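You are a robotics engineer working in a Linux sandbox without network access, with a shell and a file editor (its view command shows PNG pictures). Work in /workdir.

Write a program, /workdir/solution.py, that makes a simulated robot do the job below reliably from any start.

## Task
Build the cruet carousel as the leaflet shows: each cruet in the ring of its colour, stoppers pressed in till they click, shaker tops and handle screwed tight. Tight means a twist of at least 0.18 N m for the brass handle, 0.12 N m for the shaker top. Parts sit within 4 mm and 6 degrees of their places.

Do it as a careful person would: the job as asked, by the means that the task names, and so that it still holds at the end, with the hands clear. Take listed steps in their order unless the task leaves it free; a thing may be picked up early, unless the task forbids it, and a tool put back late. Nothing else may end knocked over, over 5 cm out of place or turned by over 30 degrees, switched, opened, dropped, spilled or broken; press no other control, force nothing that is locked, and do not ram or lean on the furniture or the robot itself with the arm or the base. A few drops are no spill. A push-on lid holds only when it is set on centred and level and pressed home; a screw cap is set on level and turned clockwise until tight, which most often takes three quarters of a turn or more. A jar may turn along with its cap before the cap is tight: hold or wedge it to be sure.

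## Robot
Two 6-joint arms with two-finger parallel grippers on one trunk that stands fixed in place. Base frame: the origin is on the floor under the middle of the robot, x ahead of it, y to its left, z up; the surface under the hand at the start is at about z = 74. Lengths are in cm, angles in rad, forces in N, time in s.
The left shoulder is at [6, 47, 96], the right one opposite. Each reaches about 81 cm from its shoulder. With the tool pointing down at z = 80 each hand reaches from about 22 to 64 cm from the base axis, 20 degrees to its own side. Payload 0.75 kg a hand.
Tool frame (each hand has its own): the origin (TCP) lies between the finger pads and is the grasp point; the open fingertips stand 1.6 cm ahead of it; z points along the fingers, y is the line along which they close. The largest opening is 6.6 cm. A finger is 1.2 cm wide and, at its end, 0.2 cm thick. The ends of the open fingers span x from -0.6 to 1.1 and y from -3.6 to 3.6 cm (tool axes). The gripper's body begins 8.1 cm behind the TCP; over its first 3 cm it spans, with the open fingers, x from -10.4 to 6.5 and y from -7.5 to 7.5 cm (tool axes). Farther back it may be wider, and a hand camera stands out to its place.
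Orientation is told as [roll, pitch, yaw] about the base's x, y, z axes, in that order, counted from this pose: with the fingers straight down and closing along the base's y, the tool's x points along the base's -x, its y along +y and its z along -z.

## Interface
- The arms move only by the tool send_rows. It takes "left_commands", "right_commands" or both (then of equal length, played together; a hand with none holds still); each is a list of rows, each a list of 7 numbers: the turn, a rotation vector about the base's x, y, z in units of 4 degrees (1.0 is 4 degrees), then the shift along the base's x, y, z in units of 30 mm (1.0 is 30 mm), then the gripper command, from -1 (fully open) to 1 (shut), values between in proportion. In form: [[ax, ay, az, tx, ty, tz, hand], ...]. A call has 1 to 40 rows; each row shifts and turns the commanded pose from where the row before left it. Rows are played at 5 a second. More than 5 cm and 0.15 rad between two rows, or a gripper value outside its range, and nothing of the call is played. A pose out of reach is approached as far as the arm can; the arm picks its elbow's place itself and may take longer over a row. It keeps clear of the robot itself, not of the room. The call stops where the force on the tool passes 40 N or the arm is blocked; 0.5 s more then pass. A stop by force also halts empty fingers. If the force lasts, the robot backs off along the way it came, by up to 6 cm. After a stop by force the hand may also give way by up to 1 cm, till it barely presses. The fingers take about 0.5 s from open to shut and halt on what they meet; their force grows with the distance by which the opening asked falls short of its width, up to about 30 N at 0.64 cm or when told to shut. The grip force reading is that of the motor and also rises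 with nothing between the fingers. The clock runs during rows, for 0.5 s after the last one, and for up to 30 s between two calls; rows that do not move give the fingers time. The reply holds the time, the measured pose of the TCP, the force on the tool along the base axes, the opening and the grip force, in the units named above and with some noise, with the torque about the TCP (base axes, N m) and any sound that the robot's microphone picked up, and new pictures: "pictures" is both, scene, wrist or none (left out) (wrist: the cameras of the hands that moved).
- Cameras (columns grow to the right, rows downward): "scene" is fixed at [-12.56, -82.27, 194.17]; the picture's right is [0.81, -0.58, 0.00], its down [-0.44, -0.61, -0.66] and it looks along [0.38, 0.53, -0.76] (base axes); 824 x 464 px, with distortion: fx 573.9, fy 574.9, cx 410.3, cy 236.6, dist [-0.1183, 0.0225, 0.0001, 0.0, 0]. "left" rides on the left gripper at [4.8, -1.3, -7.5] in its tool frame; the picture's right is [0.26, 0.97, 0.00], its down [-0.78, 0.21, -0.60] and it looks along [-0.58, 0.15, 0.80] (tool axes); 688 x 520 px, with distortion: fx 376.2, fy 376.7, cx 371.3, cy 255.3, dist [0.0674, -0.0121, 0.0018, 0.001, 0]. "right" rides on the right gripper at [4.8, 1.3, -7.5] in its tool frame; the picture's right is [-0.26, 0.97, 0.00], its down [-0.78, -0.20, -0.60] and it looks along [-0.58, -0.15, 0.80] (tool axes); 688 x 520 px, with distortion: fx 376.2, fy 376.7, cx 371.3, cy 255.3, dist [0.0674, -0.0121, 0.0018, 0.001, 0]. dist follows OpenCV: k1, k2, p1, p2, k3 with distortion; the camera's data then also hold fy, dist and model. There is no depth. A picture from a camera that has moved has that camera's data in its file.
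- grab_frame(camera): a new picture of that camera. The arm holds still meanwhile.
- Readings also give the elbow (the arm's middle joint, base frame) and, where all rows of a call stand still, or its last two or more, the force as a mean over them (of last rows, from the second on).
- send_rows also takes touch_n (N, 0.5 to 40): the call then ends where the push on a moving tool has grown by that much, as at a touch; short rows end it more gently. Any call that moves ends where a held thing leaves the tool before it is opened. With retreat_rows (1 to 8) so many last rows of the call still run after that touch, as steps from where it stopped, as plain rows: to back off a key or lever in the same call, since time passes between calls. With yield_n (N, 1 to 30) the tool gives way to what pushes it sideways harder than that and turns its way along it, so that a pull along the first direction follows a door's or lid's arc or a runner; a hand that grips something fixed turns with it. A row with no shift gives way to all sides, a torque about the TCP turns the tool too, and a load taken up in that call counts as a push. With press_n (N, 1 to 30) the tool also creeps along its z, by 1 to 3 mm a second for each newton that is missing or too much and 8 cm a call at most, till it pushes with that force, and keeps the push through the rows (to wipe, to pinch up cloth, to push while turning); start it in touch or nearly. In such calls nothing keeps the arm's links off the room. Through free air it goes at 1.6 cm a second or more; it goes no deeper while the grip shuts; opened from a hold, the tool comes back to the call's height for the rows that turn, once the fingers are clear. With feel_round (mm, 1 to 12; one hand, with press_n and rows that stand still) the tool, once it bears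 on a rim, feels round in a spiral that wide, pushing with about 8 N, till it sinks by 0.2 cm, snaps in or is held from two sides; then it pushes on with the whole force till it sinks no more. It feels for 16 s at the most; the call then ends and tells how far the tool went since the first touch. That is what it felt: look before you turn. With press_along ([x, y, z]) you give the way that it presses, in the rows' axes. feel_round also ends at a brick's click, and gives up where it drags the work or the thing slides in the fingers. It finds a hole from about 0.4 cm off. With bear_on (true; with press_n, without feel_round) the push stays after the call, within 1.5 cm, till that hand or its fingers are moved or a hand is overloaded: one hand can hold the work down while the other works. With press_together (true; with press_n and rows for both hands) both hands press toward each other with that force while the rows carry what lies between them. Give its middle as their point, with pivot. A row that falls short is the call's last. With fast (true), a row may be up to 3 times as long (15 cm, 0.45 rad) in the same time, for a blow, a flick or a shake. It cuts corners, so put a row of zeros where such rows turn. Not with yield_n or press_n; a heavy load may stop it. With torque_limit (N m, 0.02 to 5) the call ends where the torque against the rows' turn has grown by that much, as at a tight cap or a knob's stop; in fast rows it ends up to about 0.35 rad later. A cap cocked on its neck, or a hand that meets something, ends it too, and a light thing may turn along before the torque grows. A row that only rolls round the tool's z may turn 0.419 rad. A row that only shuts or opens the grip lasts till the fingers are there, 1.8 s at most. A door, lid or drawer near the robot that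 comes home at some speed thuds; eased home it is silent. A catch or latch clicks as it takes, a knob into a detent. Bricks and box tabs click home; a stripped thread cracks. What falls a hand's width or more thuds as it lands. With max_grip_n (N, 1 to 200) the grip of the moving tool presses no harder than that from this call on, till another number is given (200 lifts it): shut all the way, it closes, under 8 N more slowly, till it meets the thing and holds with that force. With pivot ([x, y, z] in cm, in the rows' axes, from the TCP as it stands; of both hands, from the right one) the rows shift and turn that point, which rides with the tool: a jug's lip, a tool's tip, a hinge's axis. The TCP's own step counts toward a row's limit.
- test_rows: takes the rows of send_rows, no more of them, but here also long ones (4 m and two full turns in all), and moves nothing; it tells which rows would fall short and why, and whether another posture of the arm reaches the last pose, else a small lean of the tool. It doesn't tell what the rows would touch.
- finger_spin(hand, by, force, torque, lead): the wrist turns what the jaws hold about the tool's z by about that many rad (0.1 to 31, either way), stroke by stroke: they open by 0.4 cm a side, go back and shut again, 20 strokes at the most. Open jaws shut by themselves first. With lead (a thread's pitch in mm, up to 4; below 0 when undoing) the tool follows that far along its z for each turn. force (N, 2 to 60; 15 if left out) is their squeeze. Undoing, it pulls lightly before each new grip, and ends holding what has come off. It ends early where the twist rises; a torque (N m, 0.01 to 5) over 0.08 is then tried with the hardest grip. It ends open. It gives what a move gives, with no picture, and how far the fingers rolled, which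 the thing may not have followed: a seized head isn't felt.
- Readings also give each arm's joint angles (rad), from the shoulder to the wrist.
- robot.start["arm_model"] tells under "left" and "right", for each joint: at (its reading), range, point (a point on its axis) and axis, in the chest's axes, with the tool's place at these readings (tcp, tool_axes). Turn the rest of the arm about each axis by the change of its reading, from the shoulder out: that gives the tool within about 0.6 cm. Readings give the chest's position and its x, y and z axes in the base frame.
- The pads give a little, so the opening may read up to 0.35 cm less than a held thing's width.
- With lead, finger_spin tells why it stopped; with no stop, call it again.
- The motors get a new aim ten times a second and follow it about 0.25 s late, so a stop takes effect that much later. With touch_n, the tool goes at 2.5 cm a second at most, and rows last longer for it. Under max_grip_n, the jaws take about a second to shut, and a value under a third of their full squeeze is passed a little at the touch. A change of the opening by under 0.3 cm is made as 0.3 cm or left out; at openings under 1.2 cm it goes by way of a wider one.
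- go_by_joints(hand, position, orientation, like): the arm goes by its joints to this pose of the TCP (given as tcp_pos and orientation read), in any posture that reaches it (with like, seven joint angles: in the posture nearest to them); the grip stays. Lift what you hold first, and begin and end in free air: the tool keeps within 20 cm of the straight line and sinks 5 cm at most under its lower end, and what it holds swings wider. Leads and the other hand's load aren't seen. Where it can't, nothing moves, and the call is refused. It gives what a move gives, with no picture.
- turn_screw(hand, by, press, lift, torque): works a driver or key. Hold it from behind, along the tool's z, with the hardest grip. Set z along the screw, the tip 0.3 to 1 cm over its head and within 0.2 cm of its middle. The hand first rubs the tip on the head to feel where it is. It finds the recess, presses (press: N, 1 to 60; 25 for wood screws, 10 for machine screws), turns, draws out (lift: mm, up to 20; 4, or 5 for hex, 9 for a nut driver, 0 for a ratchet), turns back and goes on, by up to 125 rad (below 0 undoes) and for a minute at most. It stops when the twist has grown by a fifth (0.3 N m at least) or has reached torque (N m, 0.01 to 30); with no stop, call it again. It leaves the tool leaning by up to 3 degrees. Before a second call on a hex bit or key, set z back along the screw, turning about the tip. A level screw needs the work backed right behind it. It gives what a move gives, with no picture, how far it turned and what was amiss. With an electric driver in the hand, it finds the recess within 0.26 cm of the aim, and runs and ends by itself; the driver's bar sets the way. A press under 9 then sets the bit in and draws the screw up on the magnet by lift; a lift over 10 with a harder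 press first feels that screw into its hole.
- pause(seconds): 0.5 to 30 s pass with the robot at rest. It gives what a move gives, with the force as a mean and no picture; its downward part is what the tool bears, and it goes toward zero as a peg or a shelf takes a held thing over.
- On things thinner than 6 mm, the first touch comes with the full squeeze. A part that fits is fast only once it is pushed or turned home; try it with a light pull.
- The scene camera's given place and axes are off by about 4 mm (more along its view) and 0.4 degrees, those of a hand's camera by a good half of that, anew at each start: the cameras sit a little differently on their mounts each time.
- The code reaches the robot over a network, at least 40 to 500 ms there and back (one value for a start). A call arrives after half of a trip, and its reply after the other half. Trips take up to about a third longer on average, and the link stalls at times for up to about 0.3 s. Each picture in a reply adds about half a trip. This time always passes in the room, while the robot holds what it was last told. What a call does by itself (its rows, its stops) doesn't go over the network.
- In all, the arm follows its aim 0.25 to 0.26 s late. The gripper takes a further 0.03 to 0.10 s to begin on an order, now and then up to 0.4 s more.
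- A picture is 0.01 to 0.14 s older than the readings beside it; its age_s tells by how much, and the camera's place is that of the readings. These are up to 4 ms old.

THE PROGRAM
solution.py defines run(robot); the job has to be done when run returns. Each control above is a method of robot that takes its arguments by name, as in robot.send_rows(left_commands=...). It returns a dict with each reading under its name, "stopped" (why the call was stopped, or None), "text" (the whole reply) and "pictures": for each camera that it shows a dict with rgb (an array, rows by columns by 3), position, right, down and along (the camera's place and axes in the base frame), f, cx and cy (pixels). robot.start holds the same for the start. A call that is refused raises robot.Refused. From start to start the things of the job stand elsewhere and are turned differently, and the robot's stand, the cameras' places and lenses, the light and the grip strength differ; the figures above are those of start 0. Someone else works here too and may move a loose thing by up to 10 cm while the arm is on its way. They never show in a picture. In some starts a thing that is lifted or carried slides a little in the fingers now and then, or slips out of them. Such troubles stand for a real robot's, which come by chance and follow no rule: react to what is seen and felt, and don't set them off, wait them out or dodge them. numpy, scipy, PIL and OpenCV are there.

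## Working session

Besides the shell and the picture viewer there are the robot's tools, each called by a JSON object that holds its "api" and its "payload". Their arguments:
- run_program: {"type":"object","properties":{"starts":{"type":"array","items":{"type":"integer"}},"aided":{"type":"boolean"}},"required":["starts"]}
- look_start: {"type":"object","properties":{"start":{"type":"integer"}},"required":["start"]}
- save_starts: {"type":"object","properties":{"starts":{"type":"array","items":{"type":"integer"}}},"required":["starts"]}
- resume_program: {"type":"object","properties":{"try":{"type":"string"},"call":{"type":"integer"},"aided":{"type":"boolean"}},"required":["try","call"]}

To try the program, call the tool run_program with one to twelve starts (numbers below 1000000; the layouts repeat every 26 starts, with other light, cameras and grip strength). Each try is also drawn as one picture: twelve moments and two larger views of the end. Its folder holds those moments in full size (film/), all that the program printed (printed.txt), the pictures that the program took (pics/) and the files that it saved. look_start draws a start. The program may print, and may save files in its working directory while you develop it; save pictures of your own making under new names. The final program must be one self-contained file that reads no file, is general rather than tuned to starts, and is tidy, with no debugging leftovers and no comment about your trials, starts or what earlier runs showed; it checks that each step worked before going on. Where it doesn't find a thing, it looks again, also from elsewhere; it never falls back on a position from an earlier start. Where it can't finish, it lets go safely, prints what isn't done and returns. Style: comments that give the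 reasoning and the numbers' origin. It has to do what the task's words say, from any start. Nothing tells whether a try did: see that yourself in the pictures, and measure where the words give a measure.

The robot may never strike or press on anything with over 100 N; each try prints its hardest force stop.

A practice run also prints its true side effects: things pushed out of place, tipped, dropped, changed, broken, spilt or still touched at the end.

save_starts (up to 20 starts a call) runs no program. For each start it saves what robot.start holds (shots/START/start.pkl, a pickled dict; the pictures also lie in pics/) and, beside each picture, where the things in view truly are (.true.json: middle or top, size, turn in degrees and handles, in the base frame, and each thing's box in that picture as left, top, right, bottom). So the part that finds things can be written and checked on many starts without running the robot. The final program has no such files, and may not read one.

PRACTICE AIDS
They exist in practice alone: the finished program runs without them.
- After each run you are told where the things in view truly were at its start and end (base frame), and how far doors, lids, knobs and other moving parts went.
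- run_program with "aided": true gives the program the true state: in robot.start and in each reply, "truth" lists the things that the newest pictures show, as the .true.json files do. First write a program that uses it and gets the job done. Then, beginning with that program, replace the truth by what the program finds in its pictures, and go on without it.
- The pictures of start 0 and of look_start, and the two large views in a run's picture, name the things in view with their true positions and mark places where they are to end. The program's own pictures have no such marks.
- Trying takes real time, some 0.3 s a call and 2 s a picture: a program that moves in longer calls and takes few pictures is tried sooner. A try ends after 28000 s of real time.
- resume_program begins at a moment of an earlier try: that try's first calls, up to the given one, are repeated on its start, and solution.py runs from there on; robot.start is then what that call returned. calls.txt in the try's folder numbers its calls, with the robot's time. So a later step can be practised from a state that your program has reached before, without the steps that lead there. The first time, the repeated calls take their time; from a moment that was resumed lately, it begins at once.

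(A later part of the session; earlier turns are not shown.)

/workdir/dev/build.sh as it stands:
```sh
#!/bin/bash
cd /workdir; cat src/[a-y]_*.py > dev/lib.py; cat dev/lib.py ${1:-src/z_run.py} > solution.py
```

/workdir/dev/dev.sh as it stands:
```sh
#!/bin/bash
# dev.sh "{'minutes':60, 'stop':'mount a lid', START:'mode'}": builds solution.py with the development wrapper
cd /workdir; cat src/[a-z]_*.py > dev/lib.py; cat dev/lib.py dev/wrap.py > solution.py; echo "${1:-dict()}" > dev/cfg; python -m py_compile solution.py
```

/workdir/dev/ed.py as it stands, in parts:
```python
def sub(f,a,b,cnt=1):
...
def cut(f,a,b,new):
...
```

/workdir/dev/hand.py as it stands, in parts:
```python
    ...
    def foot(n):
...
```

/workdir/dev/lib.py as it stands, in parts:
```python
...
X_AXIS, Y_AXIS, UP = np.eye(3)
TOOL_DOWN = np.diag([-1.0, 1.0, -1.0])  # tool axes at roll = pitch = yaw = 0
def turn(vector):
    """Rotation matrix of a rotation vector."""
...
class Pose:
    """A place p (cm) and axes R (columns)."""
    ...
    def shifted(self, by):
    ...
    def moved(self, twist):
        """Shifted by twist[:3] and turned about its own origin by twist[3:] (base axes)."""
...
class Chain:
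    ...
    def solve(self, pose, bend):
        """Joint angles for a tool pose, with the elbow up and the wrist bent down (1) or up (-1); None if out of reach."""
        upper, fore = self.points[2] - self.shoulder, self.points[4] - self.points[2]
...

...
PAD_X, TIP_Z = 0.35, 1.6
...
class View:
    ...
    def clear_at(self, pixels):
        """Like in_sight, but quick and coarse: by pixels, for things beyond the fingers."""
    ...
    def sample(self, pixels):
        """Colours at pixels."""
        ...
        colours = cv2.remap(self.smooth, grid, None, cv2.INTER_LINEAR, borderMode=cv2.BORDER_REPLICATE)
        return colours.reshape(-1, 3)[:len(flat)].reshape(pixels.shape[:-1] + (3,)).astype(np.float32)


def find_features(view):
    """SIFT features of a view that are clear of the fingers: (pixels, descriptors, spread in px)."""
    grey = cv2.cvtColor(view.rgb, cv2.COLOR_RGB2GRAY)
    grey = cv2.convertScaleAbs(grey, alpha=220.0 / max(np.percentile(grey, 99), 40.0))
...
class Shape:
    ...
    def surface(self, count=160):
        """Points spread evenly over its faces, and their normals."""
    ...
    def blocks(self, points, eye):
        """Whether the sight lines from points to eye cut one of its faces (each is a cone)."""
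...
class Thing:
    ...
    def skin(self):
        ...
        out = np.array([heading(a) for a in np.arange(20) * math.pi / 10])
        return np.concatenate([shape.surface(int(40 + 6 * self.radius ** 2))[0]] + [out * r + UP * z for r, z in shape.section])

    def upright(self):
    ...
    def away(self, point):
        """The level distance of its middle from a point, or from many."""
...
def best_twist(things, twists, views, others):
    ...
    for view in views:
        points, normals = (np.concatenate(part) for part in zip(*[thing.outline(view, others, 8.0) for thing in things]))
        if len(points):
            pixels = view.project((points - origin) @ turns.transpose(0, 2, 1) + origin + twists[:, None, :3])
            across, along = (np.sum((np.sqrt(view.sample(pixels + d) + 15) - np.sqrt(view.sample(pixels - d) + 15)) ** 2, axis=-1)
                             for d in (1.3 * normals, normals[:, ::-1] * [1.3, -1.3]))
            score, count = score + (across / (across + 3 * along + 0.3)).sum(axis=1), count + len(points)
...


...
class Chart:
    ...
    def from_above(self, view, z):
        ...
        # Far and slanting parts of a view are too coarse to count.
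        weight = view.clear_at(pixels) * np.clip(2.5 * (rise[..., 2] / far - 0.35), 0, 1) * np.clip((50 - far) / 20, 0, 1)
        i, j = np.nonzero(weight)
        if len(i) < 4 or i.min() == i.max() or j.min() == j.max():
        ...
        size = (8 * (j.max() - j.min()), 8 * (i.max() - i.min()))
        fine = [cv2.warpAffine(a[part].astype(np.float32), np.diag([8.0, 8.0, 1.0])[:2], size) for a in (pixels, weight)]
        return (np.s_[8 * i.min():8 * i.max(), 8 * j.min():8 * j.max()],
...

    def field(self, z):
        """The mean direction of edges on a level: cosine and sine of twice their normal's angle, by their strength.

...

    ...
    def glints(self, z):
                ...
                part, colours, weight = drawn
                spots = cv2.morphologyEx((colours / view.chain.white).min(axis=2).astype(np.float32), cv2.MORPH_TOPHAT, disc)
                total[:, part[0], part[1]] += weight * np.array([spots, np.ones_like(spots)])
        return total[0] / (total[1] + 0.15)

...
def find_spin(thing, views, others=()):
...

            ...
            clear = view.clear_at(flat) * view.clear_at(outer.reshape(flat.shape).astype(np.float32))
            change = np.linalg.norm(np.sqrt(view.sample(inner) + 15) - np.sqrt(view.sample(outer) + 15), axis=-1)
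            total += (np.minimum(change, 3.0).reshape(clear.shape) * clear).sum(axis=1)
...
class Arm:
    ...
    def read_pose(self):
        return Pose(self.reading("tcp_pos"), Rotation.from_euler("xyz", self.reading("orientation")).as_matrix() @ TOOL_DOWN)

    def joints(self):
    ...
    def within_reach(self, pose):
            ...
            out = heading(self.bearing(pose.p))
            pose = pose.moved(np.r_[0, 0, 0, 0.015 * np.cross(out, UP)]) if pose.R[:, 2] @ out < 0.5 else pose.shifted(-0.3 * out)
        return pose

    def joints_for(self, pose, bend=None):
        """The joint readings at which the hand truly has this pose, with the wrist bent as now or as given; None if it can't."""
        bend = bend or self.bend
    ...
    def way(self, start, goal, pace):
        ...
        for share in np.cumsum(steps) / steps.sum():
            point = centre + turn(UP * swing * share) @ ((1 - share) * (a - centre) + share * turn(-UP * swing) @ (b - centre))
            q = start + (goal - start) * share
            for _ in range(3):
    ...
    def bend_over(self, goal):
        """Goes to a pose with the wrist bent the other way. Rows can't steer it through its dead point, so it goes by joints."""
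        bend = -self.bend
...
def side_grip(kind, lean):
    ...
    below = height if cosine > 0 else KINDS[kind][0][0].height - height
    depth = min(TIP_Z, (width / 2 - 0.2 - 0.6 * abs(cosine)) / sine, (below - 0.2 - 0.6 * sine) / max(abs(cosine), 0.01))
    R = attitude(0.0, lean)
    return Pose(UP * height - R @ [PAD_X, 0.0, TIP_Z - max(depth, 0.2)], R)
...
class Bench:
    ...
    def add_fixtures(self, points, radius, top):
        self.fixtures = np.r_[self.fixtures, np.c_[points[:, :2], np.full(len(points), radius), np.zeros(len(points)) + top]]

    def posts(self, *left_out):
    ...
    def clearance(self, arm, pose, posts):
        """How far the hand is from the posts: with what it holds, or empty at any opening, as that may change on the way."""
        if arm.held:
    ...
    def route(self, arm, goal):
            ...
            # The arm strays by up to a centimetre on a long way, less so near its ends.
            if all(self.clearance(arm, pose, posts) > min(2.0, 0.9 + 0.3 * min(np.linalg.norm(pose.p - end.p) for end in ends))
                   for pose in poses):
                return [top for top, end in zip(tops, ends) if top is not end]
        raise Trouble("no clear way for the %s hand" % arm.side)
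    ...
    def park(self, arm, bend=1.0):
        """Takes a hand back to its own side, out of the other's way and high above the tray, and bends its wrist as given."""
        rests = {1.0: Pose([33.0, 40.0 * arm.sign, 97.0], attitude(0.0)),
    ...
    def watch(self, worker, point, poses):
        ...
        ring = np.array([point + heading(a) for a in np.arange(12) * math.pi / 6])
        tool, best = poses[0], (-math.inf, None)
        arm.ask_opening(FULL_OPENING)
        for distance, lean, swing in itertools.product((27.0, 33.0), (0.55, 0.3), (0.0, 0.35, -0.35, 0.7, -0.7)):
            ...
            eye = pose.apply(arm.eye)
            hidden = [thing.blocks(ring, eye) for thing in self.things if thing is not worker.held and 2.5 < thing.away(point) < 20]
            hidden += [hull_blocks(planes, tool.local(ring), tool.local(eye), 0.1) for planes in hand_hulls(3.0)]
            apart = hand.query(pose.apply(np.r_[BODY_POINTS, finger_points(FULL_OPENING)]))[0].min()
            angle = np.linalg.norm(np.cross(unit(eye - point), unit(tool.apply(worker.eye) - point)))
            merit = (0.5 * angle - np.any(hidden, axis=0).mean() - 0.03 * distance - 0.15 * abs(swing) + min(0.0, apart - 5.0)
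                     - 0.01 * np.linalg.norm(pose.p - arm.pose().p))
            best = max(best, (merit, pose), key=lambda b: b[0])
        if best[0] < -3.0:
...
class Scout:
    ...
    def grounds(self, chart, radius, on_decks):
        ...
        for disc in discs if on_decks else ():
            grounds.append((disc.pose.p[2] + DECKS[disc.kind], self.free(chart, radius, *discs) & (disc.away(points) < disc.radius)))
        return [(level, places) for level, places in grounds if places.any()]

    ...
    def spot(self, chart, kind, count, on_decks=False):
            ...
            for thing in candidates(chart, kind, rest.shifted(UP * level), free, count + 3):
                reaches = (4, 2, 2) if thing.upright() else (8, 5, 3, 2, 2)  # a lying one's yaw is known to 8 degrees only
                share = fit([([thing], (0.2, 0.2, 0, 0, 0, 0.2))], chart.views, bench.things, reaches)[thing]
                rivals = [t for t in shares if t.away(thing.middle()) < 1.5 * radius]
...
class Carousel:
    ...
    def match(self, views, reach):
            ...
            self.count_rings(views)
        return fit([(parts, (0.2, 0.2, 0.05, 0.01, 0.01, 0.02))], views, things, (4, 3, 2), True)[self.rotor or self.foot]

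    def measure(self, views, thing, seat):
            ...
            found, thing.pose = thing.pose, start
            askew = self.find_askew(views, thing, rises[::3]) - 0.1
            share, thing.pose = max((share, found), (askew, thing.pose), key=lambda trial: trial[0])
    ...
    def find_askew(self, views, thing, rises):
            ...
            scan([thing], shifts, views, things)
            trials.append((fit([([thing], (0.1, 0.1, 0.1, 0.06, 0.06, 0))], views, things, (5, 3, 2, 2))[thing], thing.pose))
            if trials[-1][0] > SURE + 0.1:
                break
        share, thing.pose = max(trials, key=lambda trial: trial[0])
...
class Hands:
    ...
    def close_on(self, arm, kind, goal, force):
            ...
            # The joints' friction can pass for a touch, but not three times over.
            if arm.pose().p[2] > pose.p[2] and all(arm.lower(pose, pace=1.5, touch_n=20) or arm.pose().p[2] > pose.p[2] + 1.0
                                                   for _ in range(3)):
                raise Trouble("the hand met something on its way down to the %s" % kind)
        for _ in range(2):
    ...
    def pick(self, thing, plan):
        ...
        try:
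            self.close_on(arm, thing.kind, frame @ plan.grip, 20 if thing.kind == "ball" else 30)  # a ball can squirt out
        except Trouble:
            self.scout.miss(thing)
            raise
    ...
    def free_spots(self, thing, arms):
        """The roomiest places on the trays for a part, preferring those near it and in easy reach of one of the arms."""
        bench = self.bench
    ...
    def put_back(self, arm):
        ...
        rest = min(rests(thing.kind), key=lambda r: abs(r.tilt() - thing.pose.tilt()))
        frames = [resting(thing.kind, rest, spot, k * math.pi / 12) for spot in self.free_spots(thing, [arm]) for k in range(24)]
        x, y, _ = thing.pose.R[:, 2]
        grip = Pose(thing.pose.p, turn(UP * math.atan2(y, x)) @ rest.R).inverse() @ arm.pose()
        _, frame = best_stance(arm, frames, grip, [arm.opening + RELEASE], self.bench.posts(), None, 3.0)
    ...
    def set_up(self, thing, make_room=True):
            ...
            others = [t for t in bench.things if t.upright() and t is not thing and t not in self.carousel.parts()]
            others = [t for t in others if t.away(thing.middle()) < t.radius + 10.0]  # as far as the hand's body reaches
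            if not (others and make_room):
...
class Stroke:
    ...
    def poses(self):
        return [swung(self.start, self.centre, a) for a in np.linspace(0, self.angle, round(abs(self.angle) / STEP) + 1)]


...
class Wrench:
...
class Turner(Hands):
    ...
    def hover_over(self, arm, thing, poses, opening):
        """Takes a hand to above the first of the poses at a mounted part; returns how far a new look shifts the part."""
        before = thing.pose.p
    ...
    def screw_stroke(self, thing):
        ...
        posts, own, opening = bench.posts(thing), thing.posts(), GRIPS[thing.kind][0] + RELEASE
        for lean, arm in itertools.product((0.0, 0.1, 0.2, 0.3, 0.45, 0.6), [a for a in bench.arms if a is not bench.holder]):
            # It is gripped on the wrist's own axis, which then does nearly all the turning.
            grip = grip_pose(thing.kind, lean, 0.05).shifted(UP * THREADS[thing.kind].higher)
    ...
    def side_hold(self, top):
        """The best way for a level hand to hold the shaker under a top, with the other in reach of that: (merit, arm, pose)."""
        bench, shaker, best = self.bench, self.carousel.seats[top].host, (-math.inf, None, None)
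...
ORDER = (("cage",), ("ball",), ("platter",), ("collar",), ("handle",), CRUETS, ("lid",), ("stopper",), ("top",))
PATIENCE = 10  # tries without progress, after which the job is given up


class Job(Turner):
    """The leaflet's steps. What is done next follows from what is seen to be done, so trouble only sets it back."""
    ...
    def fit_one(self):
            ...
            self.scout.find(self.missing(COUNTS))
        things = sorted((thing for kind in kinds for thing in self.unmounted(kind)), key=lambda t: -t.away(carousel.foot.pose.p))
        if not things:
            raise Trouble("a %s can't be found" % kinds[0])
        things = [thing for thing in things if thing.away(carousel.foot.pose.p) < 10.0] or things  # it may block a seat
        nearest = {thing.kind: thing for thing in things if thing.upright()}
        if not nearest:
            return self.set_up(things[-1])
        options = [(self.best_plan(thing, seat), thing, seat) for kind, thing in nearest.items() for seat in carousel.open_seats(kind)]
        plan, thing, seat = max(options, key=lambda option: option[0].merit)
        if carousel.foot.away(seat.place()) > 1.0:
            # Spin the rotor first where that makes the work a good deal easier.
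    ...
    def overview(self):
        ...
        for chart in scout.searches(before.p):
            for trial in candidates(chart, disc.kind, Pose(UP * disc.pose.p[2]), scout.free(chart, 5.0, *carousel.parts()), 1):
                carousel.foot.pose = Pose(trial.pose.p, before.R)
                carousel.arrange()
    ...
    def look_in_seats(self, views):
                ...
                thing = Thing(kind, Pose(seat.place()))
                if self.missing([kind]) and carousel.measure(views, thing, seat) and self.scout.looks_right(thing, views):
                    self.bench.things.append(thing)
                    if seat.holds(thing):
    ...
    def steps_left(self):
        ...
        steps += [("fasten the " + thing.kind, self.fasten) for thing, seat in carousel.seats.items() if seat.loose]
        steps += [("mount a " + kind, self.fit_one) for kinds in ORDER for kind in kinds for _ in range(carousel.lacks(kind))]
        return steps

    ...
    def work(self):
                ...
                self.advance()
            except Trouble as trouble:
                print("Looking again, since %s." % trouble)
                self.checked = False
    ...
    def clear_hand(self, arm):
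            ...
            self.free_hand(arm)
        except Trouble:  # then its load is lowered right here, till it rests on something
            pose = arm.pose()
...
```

```bash
cd /workdir/dev; cp -r ../src src_old6; cat > /tmp/e50.py <<'EOF'
from ed import *
sub('a_kin.py','''"""Joint angles for a tool pose, with the elbow up and the wrist bent down (1) or up (-1); None if out of reach."""''',
 '''"""Joint angles for a tool pose, elbow up, with the wrist bent down (1) or up (-1); None if out of reach."""''')
sub('d_shape.py','''        return np.concatenate([shape.surface(int(40 + 6 * self.radius ** 2))[0]] + [out * r + UP * z for r, z in shape.section])
''','''        rims = [out * r + UP * z for r, z in shape.section]
        return np.concatenate([shape.surface(int(40 + 6 * self.radius ** 2))[0]] + rims)
''')
sub('d_shape.py','''        points, normals = (np.concatenate(part) for part in zip(*[thing.outline(view, others, 8.0) for thing in things]))
''','''        points, normals = map(np.concatenate, zip(*[thing.outline(view, others, 8.0) for thing in things]))
''')
sub('d_shape.py','''            across, along = (np.sum((np.sqrt(view.sample(pixels + d) + 15) - np.sqrt(view.sample(pixels - d) + 15)) ** 2, axis=-1)
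''','''            across, along = (np.sum((view.tones(pixels + d) - view.tones(pixels - d)) ** 2, axis=-1)
''')
sub('b_view.py','''        return colours.reshape(-1, 3)[:len(flat)].reshape(pixels.shape[:-1] + (3,)).astype(np.float32)
''','''        return colours.reshape(-1, 3)[:len(flat)].reshape(pixels.shape[:-1] + (3,)).astype(np.float32)

    def tones(self, pixels):
        """Roots of the colours at pixels; in these, edges in the shade are comparable with those in the light."""
        return np.sqrt(self.sample(pixels) + 15.0)
''')
sub('f_find.py','np.linalg.norm(np.sqrt(view.sample(inner) + 15) - np.sqrt(view.sample(outer) + 15), axis=-1)','np.linalg.norm(view.tones(inner) - view.tones(outer), axis=-1)')
sub('f_find.py','''        weight = view.clear_at(pixels) * np.clip(2.5 * (rise[..., 2] / far - 0.35), 0, 1) * np.clip((50 - far) / 20, 0, 1)
''','''        steep, near = np.clip(2.5 * (rise[..., 2] / far - 0.35), 0, 1), np.clip((50 - far) / 20, 0, 1)
        weight = view.clear_at(pixels) * steep * near
''')
cut('f_find.py','        fine = [cv2.warpAffine(','\n    def field','''        pixels, weight = (cv2.warpAffine(a[part].astype(np.float32), np.diag([8.0, 8.0, 1.0])[:2], size)
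                          for a in (pixels, weight))
        colours = cv2.remap(view.smooth, pixels, None, cv2.INTER_LINEAR).astype(np.float32)
        return np.s_[8 * i.min():8 * i.max(), 8 * j.min():8 * j.max()], colours, weight * view.clear_at(pixels)
''')
sub('f_find.py','''                spots = cv2.morphologyEx((colours / view.chain.white).min(axis=2).astype(np.float32), cv2.MORPH_TOPHAT, disc)
''','''                pale = (colours / view.chain.white).min(axis=2).astype(np.float32)
                spots = cv2.morphologyEx(pale, cv2.MORPH_TOPHAT, disc)
''')
sub('g_arm.py','''        return Pose(self.reading("tcp_pos"), Rotation.from_euler("xyz", self.reading("orientation")).as_matrix() @ TOOL_DOWN)
''','''        R = Rotation.from_euler("xyz", self.reading("orientation")).as_matrix()
        return Pose(self.reading("tcp_pos"), R @ TOOL_DOWN)
''')
sub('g_arm.py','''            pose = pose.moved(np.r_[0, 0, 0, 0.015 * np.cross(out, UP)]) if pose.R[:, 2] @ out < 0.5 else pose.shifted(-0.3 * out)
''','''            if pose.R[:, 2] @ out < 0.5:
                pose = pose.moved(np.r_[0, 0, 0, 0.015 * np.cross(out, UP)])
            else:
                pose = pose.shifted(-0.3 * out)
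''')
sub('g_arm.py','''"""The joint readings at which the hand truly has this pose, with the wrist bent as now or as given; None if it can't."""''',
'''"""The joint readings at which the hand truly has this pose, its wrist bent as now or as given; else None."""''')
sub('g_arm.py','''            point = centre + turn(UP * swing * share) @ ((1 - share) * (a - centre) + share * turn(-UP * swing) @ (b - centre))
''','''            unswung = (1 - share) * (a - centre) + share * turn(-UP * swing) @ (b - centre)
            point = centre + turn(UP * swing * share) @ unswung
''')
sub('g_arm.py','''"""Goes to a pose with the wrist bent the other way. Rows can't steer it through its dead point, so it goes by joints."""''',
'''"""Goes to a pose with the wrist bent the other way: by joints, as rows can't steer through its dead point."""''')
sub('h_plan.py','''    depth = min(TIP_Z, (width / 2 - 0.2 - 0.6 * abs(cosine)) / sine, (below - 0.2 - 0.6 * sine) / max(abs(cosine), 0.01))
''','''    lying = (width / 2 - 0.2 - 0.6 * abs(cosine)) / sine
    standing = (below - 0.2 - 0.6 * sine) / max(abs(cosine), 0.01)
    depth = min(TIP_Z, lying, standing)
''')
sub('i_work.py','''        self.fixtures = np.r_[self.fixtures, np.c_[points[:, :2], np.full(len(points), radius), np.zeros(len(points)) + top]]
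''','''        each = np.ones(len(points))
        self.fixtures = np.r_[self.fixtures, np.c_[points[:, :2], each * radius, each * top]]
''')
sub('i_work.py','''"""How far the hand is from the posts: with what it holds, or empty at any opening, as that may change on the way."""''',
'''"""How far the hand is from the posts: with what it holds, or empty at any opening, as that may change."""''')
sub('i_work.py','''            if all(self.clearance(arm, pose, posts) > min(2.0, 0.9 + 0.3 * min(np.linalg.norm(pose.p - end.p) for end in ends))
                   for pose in poses):
''','''            rooms = [0.9 + 0.3 * min(np.linalg.norm(pose.p - end.p) for end in ends) for pose in poses]
            if all(self.clearance(arm, pose, posts) > min(2.0, room) for pose, room in zip(poses, rooms)):
''')
sub('i_work.py','''"""Takes a hand back to its own side, out of the other's way and high above the tray, and bends its wrist as given."""''',
'''"""Takes a hand to its own side, out of the other's way and above the tray, and bends its wrist as given."""''')
sub('i_work.py','''            hidden = [thing.blocks(ring, eye) for thing in self.things if thing is not worker.held and 2.5 < thing.away(point) < 20]
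''','''            hidden = [thing.blocks(ring, eye) for thing in around]
''')
sub('i_work.py','''        tool, best = poses[0], (-math.inf, None)
''','''        around = [thing for thing in self.things if thing is not worker.held and 2.5 < thing.away(point) < 20]
        tool, best = poses[0], (-math.inf, None)
''')
sub('i_work.py','''            merit = (0.5 * angle - np.any(hidden, axis=0).mean() - 0.03 * distance - 0.15 * abs(swing) + min(0.0, apart - 5.0)
                     - 0.01 * np.linalg.norm(pose.p - arm.pose().p))
''','''            merit = (0.5 * angle - np.any(hidden, axis=0).mean() - 0.03 * distance - 0.15 * abs(swing)
                     + min(0.0, apart - 5.0) - 0.01 * np.linalg.norm(pose.p - arm.pose().p))
''')
sub('j_scout.py','''            grounds.append((disc.pose.p[2] + DECKS[disc.kind], self.free(chart, radius, *discs) & (disc.away(points) < disc.radius)))
''','''            places = self.free(chart, radius, *discs) & (disc.away(points) < disc.radius)
            grounds.append((disc.pose.p[2] + DECKS[disc.kind], places))
''')
sub('j_scout.py','''                reaches = (4, 2, 2) if thing.upright() else (8, 5, 3, 2, 2)  # a lying one's yaw is known to 8 degrees only
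''','''                # A lying one's yaw is known to 8 degrees only.
                reaches = (4, 2, 2) if thing.upright() else (8, 5, 3, 2, 2)
''')
sub('k_carousel.py','''        return fit([(parts, (0.2, 0.2, 0.05, 0.01, 0.01, 0.02))], views, things, (4, 3, 2), True)[self.rotor or self.foot]
''','''        shares = fit([(parts, (0.2, 0.2, 0.05, 0.01, 0.01, 0.02))], views, things, (4, 3, 2), True)
        return shares[self.rotor or self.foot]
''')
sub('k_carousel.py','''            trials.append((fit([([thing], (0.1, 0.1, 0.1, 0.06, 0.06, 0))], views, things, (5, 3, 2, 2))[thing], thing.pose))
            if trials[-1][0] > SURE + 0.1:
''','''            share = fit([([thing], (0.1, 0.1, 0.1, 0.06, 0.06, 0))], views, things, (5, 3, 2, 2))[thing]
            trials.append((share, thing.pose))
            if share > SURE + 0.1:
''')
sub('k_carousel.py','self.find_askew(views, thing, rises[::3]) - 0.1','self.find_askew(views, thing, rises[::3]) - 0.13')
sub('l_hands.py','''            if arm.pose().p[2] > pose.p[2] and all(arm.lower(pose, pace=1.5, touch_n=20) or arm.pose().p[2] > pose.p[2] + 1.0
                                                   for _ in range(3)):
''','''            blocked = (arm.lower(pose, pace=1.5, touch_n=20) or arm.pose().p[2] > pose.p[2] + 1.0 for _ in range(3))
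            if arm.pose().p[2] > pose.p[2] and all(blocked):
''')
sub('l_hands.py','''        try:
            self.close_on(arm, thing.kind, frame @ plan.grip, 20 if thing.kind == "ball" else 30)  # a ball can squirt out
''','''        force = 20 if thing.kind == "ball" else 30  # a ball can squirt out
        try:
            self.close_on(arm, thing.kind, frame @ plan.grip, force)
''')
sub('l_hands.py','''"""The roomiest places on the trays for a part, preferring those near it and in easy reach of one of the arms."""''',
'''"""The roomiest places on the trays for a part, preferably near it and in easy reach of one of the arms."""''')
sub('l_hands.py','''        frames = [resting(thing.kind, rest, spot, k * math.pi / 12) for spot in self.free_spots(thing, [arm]) for k in range(24)]
''','''        frames = [resting(thing.kind, rest, spot, k * math.pi / 12)
                  for spot in self.free_spots(thing, [arm]) for k in range(24)]
''')
sub('l_hands.py','''t.radius + 10.0]  # as far as the hand's body reaches''','''t.radius + 10.0]  # the hand's body is that wide''')
sub('m_turn.py','''        return [swung(self.start, self.centre, a) for a in np.linspace(0, self.angle, round(abs(self.angle) / STEP) + 1)]
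''','''        angles = np.linspace(0, self.angle, round(abs(self.angle) / STEP) + 1)
        return [swung(self.start, self.centre, angle) for angle in angles]
''')
sub('m_turn.py','''"""Takes a hand to above the first of the poses at a mounted part; returns how far a new look shifts the part."""''',
'''"""Takes a hand to above the first of its poses at a mounted part; returns how far a new look shifts that."""''')
sub('m_turn.py','''        for lean, arm in itertools.product((0.0, 0.1, 0.2, 0.3, 0.45, 0.6), [a for a in bench.arms if a is not bench.holder]):
''','''        arms = [arm for arm in bench.arms if arm is not bench.holder]
        for lean, arm in itertools.product((0.0, 0.1, 0.2, 0.3, 0.45, 0.6), arms):
''')
sub('m_turn.py','''"""The best way for a level hand to hold the shaker under a top, with the other in reach of that: (merit, arm, pose)."""''',
'''"""The best way for a level hand to hold the shaker under a top that the other reaches: (merit, arm, pose)."""''')
sub('z_run.py','''        things = sorted((thing for kind in kinds for thing in self.unmounted(kind)), key=lambda t: -t.away(carousel.foot.pose.p))
        if not things:
            raise Trouble("a %s can't be found" % kinds[0])
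        things = [thing for thing in things if thing.away(carousel.foot.pose.p) < 10.0] or things  # it may block a seat
''','''        centre = carousel.foot.pose.p
        things = sorted((thing for kind in kinds for thing in self.unmounted(kind)), key=lambda t: -t.away(centre))
        if not things:
            raise Trouble("a %s can't be found" % kinds[0])
        things = [thing for thing in things if thing.away(centre) < 10.0] or things  # it may block a seat
''')
sub('z_run.py','''        options = [(self.best_plan(thing, seat), thing, seat) for kind, thing in nearest.items() for seat in carousel.open_seats(kind)]
''','''        options = [(self.best_plan(thing, seat), thing, seat)
                   for kind, thing in nearest.items() for seat in carousel.open_seats(kind)]
''')
sub('z_run.py','''            for trial in candidates(chart, disc.kind, Pose(UP * disc.pose.p[2]), scout.free(chart, 5.0, *carousel.parts()), 1):
''','''            free = scout.free(chart, 5.0, *carousel.parts())
            for trial in candidates(chart, disc.kind, Pose(UP * disc.pose.p[2]), free, 1):
''')
sub('z_run.py','''                if self.missing([kind]) and carousel.measure(views, thing, seat) and self.scout.looks_right(thing, views):
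''','''                if not self.missing([kind]):
                    break
                if carousel.measure(views, thing, seat) and self.scout.looks_right(thing, views):
''')
sub('z_run.py','''        steps += [("mount a " + kind, self.fit_one) for kinds in ORDER for kind in kinds for _ in range(carousel.lacks(kind))]
''','''        for kind in itertools.chain(*ORDER):
            steps += [("mount a " + kind, self.fit_one)] * carousel.lacks(kind)
''')
sub('z_run.py','''PATIENCE = 10  # tries without progress, after which the job is given up
''','''PATIENCE = 10  # tries without progress, after which the job is given up
# A picture that shows nothing usable can also upset the numerics; that is met like any other trouble.
SETBACKS = (Trouble, ArithmeticError, LookupError, ValueError, cv2.error)
''')
sub('z_run.py','''            except Trouble as trouble:
                print("Looking again''','''            except SETBACKS as trouble:
                print("Looking again''')
sub('z_run.py','except Trouble:  # then its load','except SETBACKS:  # then its load')
sub('z_run.py','''        except Trouble as trouble:
            print("The %s hand stays''','''        except SETBACKS as trouble:
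            print("The %s hand stays''')
EOF
PYTHONPATH=.:$PYTHONPATH python /tmp/e50.py; cd ../src; awk 'length>120 {print FILENAME":"FNR":"$0}' *.py; cd ../dev; ./dev.sh; python -m pyflakes lib.py 2>&1 | head; cat mock.py | head -80
```

```text
python3.13: No module named pyflakes
# the whole job on a kinematic stand-in without pictures: finds crashes and planning dead ends
from v import *
import lib,traceback
class Mock:
    class Refused(Exception): pass
    def __init__(s,J):
        s.J=J; s.r=J.bench.link.reply; s.cmd={a.side:a.read_pose() for a in J.bench.arms}; s.width=2; s.calls=0; s.pics=0; s.rows=0; s.tw=0
    def send_rows(s,**k):
        s.calls+=1; text=''
        for a in s.J.bench.arms:
            rows=k.get(a.side+'_commands')
            if not rows: continue
            assert 1<=len(rows)<=40; s.rows+=len(rows)
            for w in np.array(rows):
                assert np.linalg.norm(w[3:6]*3)<5 and np.linalg.norm(np.radians(w[:3]*4))<.15 and abs(w[6])<=1,w
                s.cmd[a.side]=s.cmd[a.side].moved(np.r_[w[3:6]*3,np.radians(w[:3]*4)])
            P=a.chain.frames(a.aim)[0] if a.aim is not None and getattr(a,'bearing_at',None) is None else a.bearing_at or s.cmd[a.side]
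            q=a.chain.solve(P,a.bend); s.r[a.side+'_tcp_pos']=list(P.p); s.r[a.side+'_orientation']=list(Rotation.from_matrix(P.R@TOOL_DOWN.T).as_euler('xyz'))
            s.r[a.side+'_joint angles']=list(np.insert(q,2,0)); g=rows[-1][6]
            s.r[a.side+'_grip_width']=s.width if g==1 else (1-g)*3.3
            s.r[a.side+'_ft_torque']=[0,0,s.tw]
        return dict(stopped=None,text=s.text)
    def go_by_joints(s,hand,position,orientation,like):
        a=[a for a in s.J.bench.arms if a.side==hand][0]; s.calls+=1; a.aim=np.array(like)[Chain.JOINTS]
        s.r[hand+'_tcp_pos'],s.r[hand+'_orientation'],s.r[hand+'_joint angles']=position,orientation,like; s.cmd[hand]=a.read_pose()
        assert np.linalg.norm(a.chain.frames(a.aim)[0].twist_to(a.read_pose()))<1e-3
        return dict(stopped=None,text='')
    text=''
    def grab_frame(s,camera):
        s.pics+=1
        return dict(stopped=None,text='',pictures={camera:dict(rgb=np.zeros((8,8,3),np.uint8),position=[0,0,100],right=[1,0,0],down=[0,1,0],along=[0,0,1],f=376,cx=4,cy=4)})
lib.fit=lambda loose,*a,**k:{t:.6 for g,_ in loose for t in g}
lib.scan=lambda *a,**k:None; lib.find_spin=lambda *a,**k:None; lib.best_twist=lambda t,tw,*a:(np.zeros(6),.5); lib.showing_through=lambda *a:0
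Carousel.count_rings=lambda *a:None; Scout.looks_right=lambda *a:True
def rr(s,v): s.rings=list(np.random.default_rng(1).permutation(CRUETS)); s.rings=[str(x) for x in s.rings]
Carousel.read_rings=rr; Scout.find=lambda s,k:None
co,be,pr=Hands.close_on,Arm.bear,Turner.press
def close_on(s,arm,kind,goal,force): M.width=GRIPS[kind][0]-.15; return co(s,arm,kind,goal,force)
def bear(s,poses,force,**k):
    s.bearing_at=s.chain.frames(s.must_reach(poses[-1]))[0]
    loose=[(t,x) for t,x in M.J.carousel.seats.items() if x.loose]
    if loose:
        t,x=loose[0]; end={'handle':33,'top':9.4}.get(t.kind,99); M.tw=.06+(.25 if x.turned>end-.5 else 0)+(.2 if x.turned>end else 0)
        M.text='heard: snap' if t.kind=='stopper' and -force[2]>14 else ''
    r=be(s,poses,force,**k); M.text=''; s.bearing_at=None; return r
Hands.close_on,Arm.bear=close_on,bear
def note(cls,name,f):
    o=getattr(cls,name)
    def g(s,*a,**k):
        r=o(s,*a,**k); OUT.append(f(r,*a)); return r
    setattr(cls,name,g)
lean=lambda R: math.acos(np.clip(-R[2,2],-1,1))
note(Hands,'mount',lambda r,t,s,p:'%s%s%.2f%s'%(t.kind[:3],p.arm.side[0].upper(),lean(p.grip.R),'' if p.opening>=open_for(t.kind) else '<%.1f m%.1f>'%((p.opening-GRIPS[t.kind][0])/2,p.merit)))
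note(Hands,'set_up',lambda r,t:'(setup %s)'%t.kind)
note(Turner,'spin_stroke',lambda r,a:'(spin %.1f/%.1f)'%(r.angle,a))
note(Turner,'screw_stroke',lambda r,a:'[%s%.1f/%.1f]'%(r.arm and r.arm.side[0].upper(),-r.angle,lean(r.start.R) if r.arm else 9))
note(Turner,'hold_shaker',lambda r,t:(a:=M.J.bench.holder) and '{%s %s yaw%.0f in%.2f}'%(a.side[0].upper(),t.pose.p[:2].round(),math.degrees(math.atan2(a.pose().R[1,2],a.pose().R[0,2])),a.pose().R[:,2]@unit((M.J.carousel.foot.pose.p-t.pose.p)*[1,1,0])))
note(Turner,'press',lambda r,a:'press'); note(Turner,'drag',lambda r,a:'drag%s'%a[:2])
note(Bench,'watch',lambda r,*a:'' if M.J.bench.observer else 'NOWATCH')
def rewall(J):
    b=J.bench; F=b.fixtures; old=(F[:,2]==.5)&(F[:,3]==75.25)
    if old.any():
        b.fixtures=F[~old]
        for t in b.trays: b.add_fixtures(t.border(0.4,0.25)[0],0.35,75.25)
if __name__=='__main__':
  for name in sys.argv[1:]:
    R=Run(name.replace('.','_start')); J=R.job(1); J.bench.holder=None; rewall(J); M=J.bench.link.robot=Mock(J); OUT=[]; t0=time.process_time()
    lib.print=lambda *a:OUT.append('\n   !%s'%a)
    for a in J.bench.arms: a.bearing_at=None
    lib.Job=lambda r:J
    try: run(None)
    except Exception: OUT.append(traceback.format_exc())
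    lib.Job=Job
    print(name,'cpu %.0f calls %d rows %d pics %d'%(time.process_time()-t0,M.calls,M.rows,M.pics),' '.join(filter(None,OUT)),flush=True)
```

```bash
cd /workdir/dev; ls ../runs | tail -32 | tr '\n' ' '; (timeout 550 python mock.py 028.10 029.35 029.29 029.44 > /tmp/m1.txt 2>&1 &  timeout 550 python mock.py 029.31 029.37 029.45 029.46 > /tmp/m2.txt 2>&1; wait); cat /tmp/m1.txt /tmp/m2.txt
```

```text
027_start8 027_start9 028_start10 028_start13 028_start14 028_start15 028_start16 028_start17 028_start21 028_start22 028_start23 028_start25 029_start29 029_start30 029_start31 029_start35 029_start36 029_start37 029_start44 029_start45 029_start46 029_start52 030_start0 030_start9 031_start0 031_start11 031_start13 031_start14 031_start18 031_start20 031_start5 031_start9 028.10 cpu 47 calls 636 rows 4140 pics 163 drag[38.36  4.5 ] cagR0.30 balL0.00 balL0.00 balL0.00 balL0.00 balL0.00 balL0.00 plaL0.00 colL0.15<0.3 m0.5> hanL0.00 [L5.2/0.0] [L5.2/0.0] [L5.2/0.0] [L5.2/0.0] [L5.2/0.0] [L5.2/0.0] [L5.2/0.0] [L5.2/0.0] salR0.15 pepR0.15 chiR0.30 (spin 2.2/2.4) vinR0.30 soyR0.60 lidR0.15 stoR0.00 press (setup stopper) (setup stopper) stoR0.30 press (spin -2.3/-2.3) topR0.00 [R5.2/0.0] [R5.2/0.0] {R [35. -1.] yaw75 in0.95} [L1.8/0.1] NOWATCH topR0.15 (spin -1.3/-1.3) [R5.2/0.0] [R5.2/0.0] {R [34. -1.] yaw75 in0.93} [L2.1/0.2] NOWATCH 
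   !The carousel is built.
029.35 cpu 49 calls 758 rows 4824 pics 199 drag[47.76 -4.  ] cagR0.45 balL0.30 balL0.30 balL0.30 (spin 2.0/2.0) balL0.30 balL0.30 (spin 2.1/2.1) balL0.30 plaL0.60 colL0.45 hanL0.60 [R1.8/0.3] [R1.8/0.3] [R1.8/0.3] [R1.8/0.3] [R1.8/0.3] [R1.8/0.3] [R1.8/0.3] [R1.8/0.3] [R1.8/0.3] [R1.8/0.3] [R1.8/0.3] [R1.8/0.3] [R1.8/0.3] [R1.8/0.3] [R1.8/0.3] [R1.8/0.3] [R1.8/0.3] [R1.8/0.3] [R1.8/0.3] salR0.00 chiR0.15 (spin -2.0/-2.1) NOWATCH pepR0.00 soyR0.60<0.5 m0.9> (spin -2.5/-2.6) vinR0.45 lidR0.15 stoR0.00 press stoR0.15 press (spin 2.3/2.4) topR0.00 (spin -0.8/-0.8) [R5.2/0.0] [R5.2/0.0] {L [41. -3.] yaw-45 in0.76} [R1.4/0.0] NOWATCH (spin 2.0/2.1) topR0.00 (spin -0.8/-0.8) [R5.2/0.0] [R5.2/0.0] {L [41. -3.] yaw-45 in0.76} [R1.4/0.0] NOWATCH 
   !The carousel is built.
029.29 cpu 43 calls 617 rows 4010 pics 161 drag[42.76  4.5 ] cagR0.45 balL0.00 balL0.00 balL0.00 balL0.00 balL0.00 balL0.15 plaL0.15 colL0.00 hanL0.30 [L5.2/0.0] [L5.2/0.0] [L5.2/0.0] [L5.2/0.0] [L5.2/0.0] [L5.2/0.0] [L5.2/0.0] [L5.2/0.0] salR0.30 chiR0.45 (spin -1.7/-1.7) pepR0.15 soyR0.75 (spin -2.5/-2.5) vinR0.60 lidR0.30 stoR0.00 press 
   !Looking again, since there is no clear grip for the stopper. press (spin -2.5/-2.5) topR0.00 [R5.2/0.0] [R5.2/0.0] {R [39. -1.] yaw60 in0.99} [L1.3/0.2] NOWATCH (spin -1.3/-1.3) topR0.00 [R5.2/0.0] [R5.2/0.0] {R [39. -1.] yaw60 in0.99} [L1.3/0.2] NOWATCH 
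   !The carousel is built.
029.44 cpu 44 calls 628 rows 4047 pics 159 drag[33.16  5.  ] cagR0.15 balL0.00 balL0.00 balL0.00 balL0.00 balL0.00 balL0.00 plaL0.00 colL0.00 hanL0.00 [L5.2/0.0] [L5.2/0.0] [L5.2/0.0] [L5.2/0.0] [L5.2/0.0] [L5.2/0.0] [L5.2/0.0] [L5.2/0.0] salR0.00 pepR0.15 chiR0.30 (spin 2.5/2.5) vinR0.15 soyR0.30 lidR0.00 stoR0.00 press (setup stopper) (setup stopper) stoR0.15 press (spin -2.5/-2.5) NOWATCH topR0.00 [R5.2/0.0] [R5.2/0.0] {R [30. -1.] yaw90 in0.88} [L2.3/0.2] NOWATCH topR0.00 [L3.0/0.1] [L3.0/0.1] [L5.2/0.0] {R [38.  0.] yaw120 in0.96} [L2.5/0.3] NOWATCH 
   !The carousel is built.
029.31 cpu 45 calls 702 rows 4510 pics 187 drag[42.16 -0.5 ] cagR0.30 balL0.00 balL0.00 balL0.00 (spin -2.0/-2.0) balL0.00 balL0.00 (spin -2.1/-2.1) balL0.00 plaL0.15 colL0.15 hanL0.30 [R2.2/0.3] [R2.2/0.3] [R2.2/0.3] [R2.2/0.3] [R2.2/0.3] [R2.2/0.3] [R2.2/0.3] [R2.2/0.3] [R2.2/0.3] [R2.2/0.3] [R2.2/0.3] [R2.2/0.3] [R2.2/0.3] [R2.2/0.3] [R2.2/0.3] [R2.2/0.3] chiR0.00 salR0.00 (spin -1.7/-1.7) pepR0.00 soyR0.30 (spin -2.5/-2.5) vinR0.45 lidR0.00 stoR0.45 press stoR0.60 press (spin -2.5/-2.5) topR0.00 (spin -1.6/-1.6) [L5.2/0.0] [L5.2/0.0] {L [37.  4.] yaw-60 in0.92} [R1.3/0.3] NOWATCH topR0.00 [R5.2/0.0] [R5.2/0.0] {R [37. -4.] yaw60 in0.89} [L1.3/0.3] NOWATCH 
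   !The carousel is built.
029.37 cpu 43 calls 650 rows 4377 pics 173 drag[43.16  5.  ] cagR0.45 balL0.00 balL0.00 balL0.00 balL0.00 balL0.15 (spin 3.1/3.1) balL0.00 plaL0.15 colL0.00 hanL0.15 [L5.2/0.0] [L5.2/0.0] [L5.2/0.0] [L5.2/0.0] [L5.2/0.0] [L5.2/0.0] [L5.2/0.0] [L5.2/0.0] salR0.15 chiR0.30 pepR0.45 vinR0.60 (spin -2.7/-2.9) soyR0.00 (spin -2.5/-2.7) lidR0.00 stoR0.30 press (setup stopper) (spin 2.3/2.3) stoR0.15 press (spin 1.3/1.3) topR0.00 [R5.2/0.0] [R5.2/0.0] {R [39. -1.] yaw60 in0.99} [L1.2/0.2] NOWATCH topR0.30 (spin 1.0/1.0) [L5.2/0.0] [L5.2/0.0] {R [38.  0.] yaw60 in0.94} [L1.4/0.0] NOWATCH 
   !The carousel is built.
029.45 cpu 41 calls 682 rows 4309 pics 181 drag[41.92 -0.5 ] cagR0.15 balL0.00 balL0.00 balL0.15 balL0.15 (spin -2.6/-2.6) balL0.00 balL0.00 plaL0.30 colL0.15 hanL0.45 [R2.2/0.3] [R2.2/0.3] [R2.2/0.3] [R2.0/0.2] [R2.0/0.2] [R2.0/0.2] [R2.0/0.2] [R2.0/0.2] [R2.3/0.3] [R2.4/0.3] [R2.4/0.3] [R2.4/0.3] [R2.4/0.3] [R2.4/0.3] [R2.4/0.3] salR0.00 chiR0.15 (spin -2.0/-2.0) pepR0.00 soyR0.45 (spin -2.5/-2.5) vinR0.30 lidR0.00 stoR0.00 press stoR0.15 press (spin -2.5/-2.5) topR0.00 (spin -1.6/-1.6) [L5.2/0.0] [L5.2/0.0] {L [37.  4.] yaw-60 in0.92} [R1.4/0.3] NOWATCH topR0.00 [R5.2/0.0] [R5.2/0.0] {R [36. -4.] yaw60 in0.89} [L1.3/0.3] NOWATCH 
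   !The carousel is built.
029.46 cpu 46 calls 650 rows 4414 pics 167 drag[38.6 -9.5] cagR0.00 balL0.15 balL0.30 balL0.30 (spin -1.9/-1.9) balL0.15 balL0.30 (spin -2.1/-2.1) balL0.15 plaL0.45 colL0.45 hanL0.45 [R5.2/0.0] [R5.2/0.0] [R5.2/0.0] [R5.2/0.0] [R5.2/0.0] [R5.2/0.0] [R5.2/0.0] [R5.2/0.0] salR0.00 chiR0.00 pepR0.00 vinR0.00 soyR0.00 lidR0.00 stoR0.00 press (setup stopper) (setup stopper) stoR0.00 press topR0.00 (spin -2.6/-2.6) [R5.2/0.0] [R5.2/0.0] {L [37. -3.] yaw-60 in0.97} [R2.2/0.2] NOWATCH topR0.00 (spin -1.3/-1.3) [R5.2/0.0] [R5.2/0.0] {L [37. -3.] yaw-60 in0.96} [R2.3/0.2] NOWATCH 
   !The carousel is built.
```

```bash
cd /workdir; grep -h -E "PRINT|set_up|== END" runs/029_start29/log.txt | cut -c1-220; grep -h "take_stock" runs/029_start29/log.txt | cut -c1-900; for r in runs/02[789]_*; do echo $r $(grep -c PRINT $r/log.txt) $(grep -h "take_stock" $r/log.txt | grep -o "stopper\[[^]]*\]/[0-9]*deg") $(grep -h ">set_up" $r/log.txt | wc -l) $(grep -h PRINT $r/log.txt | tail -1 | cut -c1-100); done
```

```text
 636 1392.7 >set_up stopper[72.32 -4.07 76.58]/180deg
 636 1392.7 PRINT Looking again, since there is no clear grip for the stopper.
 648 1419.6 >set_up stopper[72.32 -4.07 76.58]/180deg
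 648 1419.6 PRINT Looking again, since there is no clear grip for the stopper.
 658 1443.5 >set_up stopper[72.32 -4.07 76.58]/180deg
 658 1443.5 PRINT Looking again, since there is no clear grip for the stopper.
 668 1467.8 >set_up stopper[72.32 -4.07 76.58]/180deg
 668 1467.8 PRINT Looking again, since there is no clear grip for the stopper.
 678 1491.8 >set_up stopper[72.32 -4.07 76.58]/180deg
 678 1491.8 PRINT Looking again, since there is no clear grip for the stopper.
 688 1516.0 >set_up stopper[72.32 -4.07 76.58]/180deg
 688 1516.0 PRINT Looking again, since there is no clear grip for the stopper.
 698 1540.5 >set_up stopper[72.32 -4.07 76.58]/180deg
 698 1540.5 PRINT Looking again, since there is no clear grip for the stopper.
 698 1540.5 PRINT wrapper stop
 698 1540.5 == END cpu 158 MB 292 min 47.1
   0    0.0 >take_stock
  52  106.9  .take_stock foot[51.02  6.67 74.  ] cage[ 63.27 -28.95  74.5 ] platter[57.84 32.84 74.5 ] chilli[ 58.9  -10.25  74.5 ] salt[ 58.93 -17.66  74.5 ] pepper[43.69 -9.39 74.5 ] soy[ 66.88 -10.24  74.5 ] vinegar[ 66.9  -17.66  74.5 ] handle[68.12 47.55 74.5 ] lid[ 50.64 -17.68  74.5 ] top[ 42.02 -26.6   74.5 ] top[ 44.83 -32.28  74.5 ] collar[45.58 47.47 74.5 ] stopper[ 53.67 -33.95  74.5 ] stopper[72.32 -4.07 76.58]/180deg ball[40.84 25.09 74.5 ] ball[40.84 29.7  74.5 ] ball[40.84 34.28 74.5 ] ball[45.15 35.36 74.5 ] ball[40.85 38.89 74.5 ] ball[55.14 48.81 74.5 ]
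  52  106.9 <take_stock None cpu 41
runs/027_start11 3 stopper[ 37.13 -13.35 75.1 ]/90deg 1 955 1880.5 PRINT wrapper stop
runs/027_start12 7 0 1000 1959.9 PRINT wrapper stop
runs/027_start19 6 0 1014 1965.3 PRINT wrapper stop
runs/027_start2 2 0 830 1495.1 PRINT The carousel is built.
runs/027_start20 1 stopper[ 31.71 -36.25 75.1 ]/90deg 2 825 1547.2 PRINT The carousel is built.
runs/027_start3 4 stopper[ 36.23 -11.95 75.1 ]/90deg 1 923 1686.4 PRINT The carousel is built.
runs/027_start6 2 0 836 1749.8 PRINT The carousel is built.
runs/027_start7 10 3 947 1789.9 PRINT wrapper stop
runs/027_start8 9 stopper[ 31.67 -30.71 75.1 ]/90deg 0 182 323.8 PRINT wrapper stop
runs/027_start9 9 6 838 1694.7 PRINT wrapper stop
runs/028_start10 9 7 366 591.6 PRINT wrapper stop
runs/028_start13 3 0 1042 2091.4 PRINT The carousel is built.
runs/028_start14 4 stopper[ 37.01 -32.68 75.1 ]/90deg 2 1108 2322.4 PRINT wrapper stop
runs/028_start15 2 stopper[ 31.39 -24.67 75.1 ]/90deg 2 968 1810.9 PRINT The carousel is built.
runs/028_start16 3 0 1106 1943.1 PRINT The carousel is built.
runs/028_start17 1 stopper[ 26.94 -20.19 75.1 ]/90deg 2 930 1671.1 PRINT The carousel is built.
runs/028_start21 1 0 917 1677.9 PRINT The carousel is built.
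runs/028_start22 1 0 965 2031.0 PRINT The carousel is built.
runs/028_start23 2 2 1012 1938.8 PRINT The carousel is built.
runs/028_start25 1 stopper[ 31.54 -20.09 75.1 ]/90deg 2 962 1751.5 PRINT The carousel is built.
runs/029_start29 8 stopper[72.32 -4.07 76.58]/180deg 7 698 1540.5 PRINT wrapper stop
runs/029_start30 3 0 971 1713.5 PRINT The carousel is built.
runs/029_start31 7 0 977 1924.7 PRINT The carousel is built.
runs/029_start35 2 0 1032 1894.2 PRINT The carousel is built.
runs/029_start36 3 stopper[ 31.88 -17.37 75.1 ]/90deg 2 1004 1959.7 PRINT The carousel is built.
runs/029_start37 8 stopper[ 37.09 -13.32 75.1 ]/90deg 1 915 1649.6 PRINT wrapper stop
runs/029_start44 1 stopper[ 27.18 -10.45 75.1 ]/90deg 2 858 1667.8 PRINT The carousel is built.
runs/029_start45 8 0 1054 1969.3 PRINT wrapper stop
runs/029_start46 1 stopper[ 31.83 -36.25 75.1 ]/90deg 2 893 1638.2 PRINT The carousel is built.
runs/029_start52 8 0 946 1976.2 PRINT wrapper stop
```

```bash
cd /workdir; dev/dev.sh "{'minutes':100,'troubles':6}"; cat dev/cfg; df -h /workdir | tail -1
```

```text
{'minutes':100,'troubles':6}
/dev/vda        252G  8.6G   73G  11% /
```

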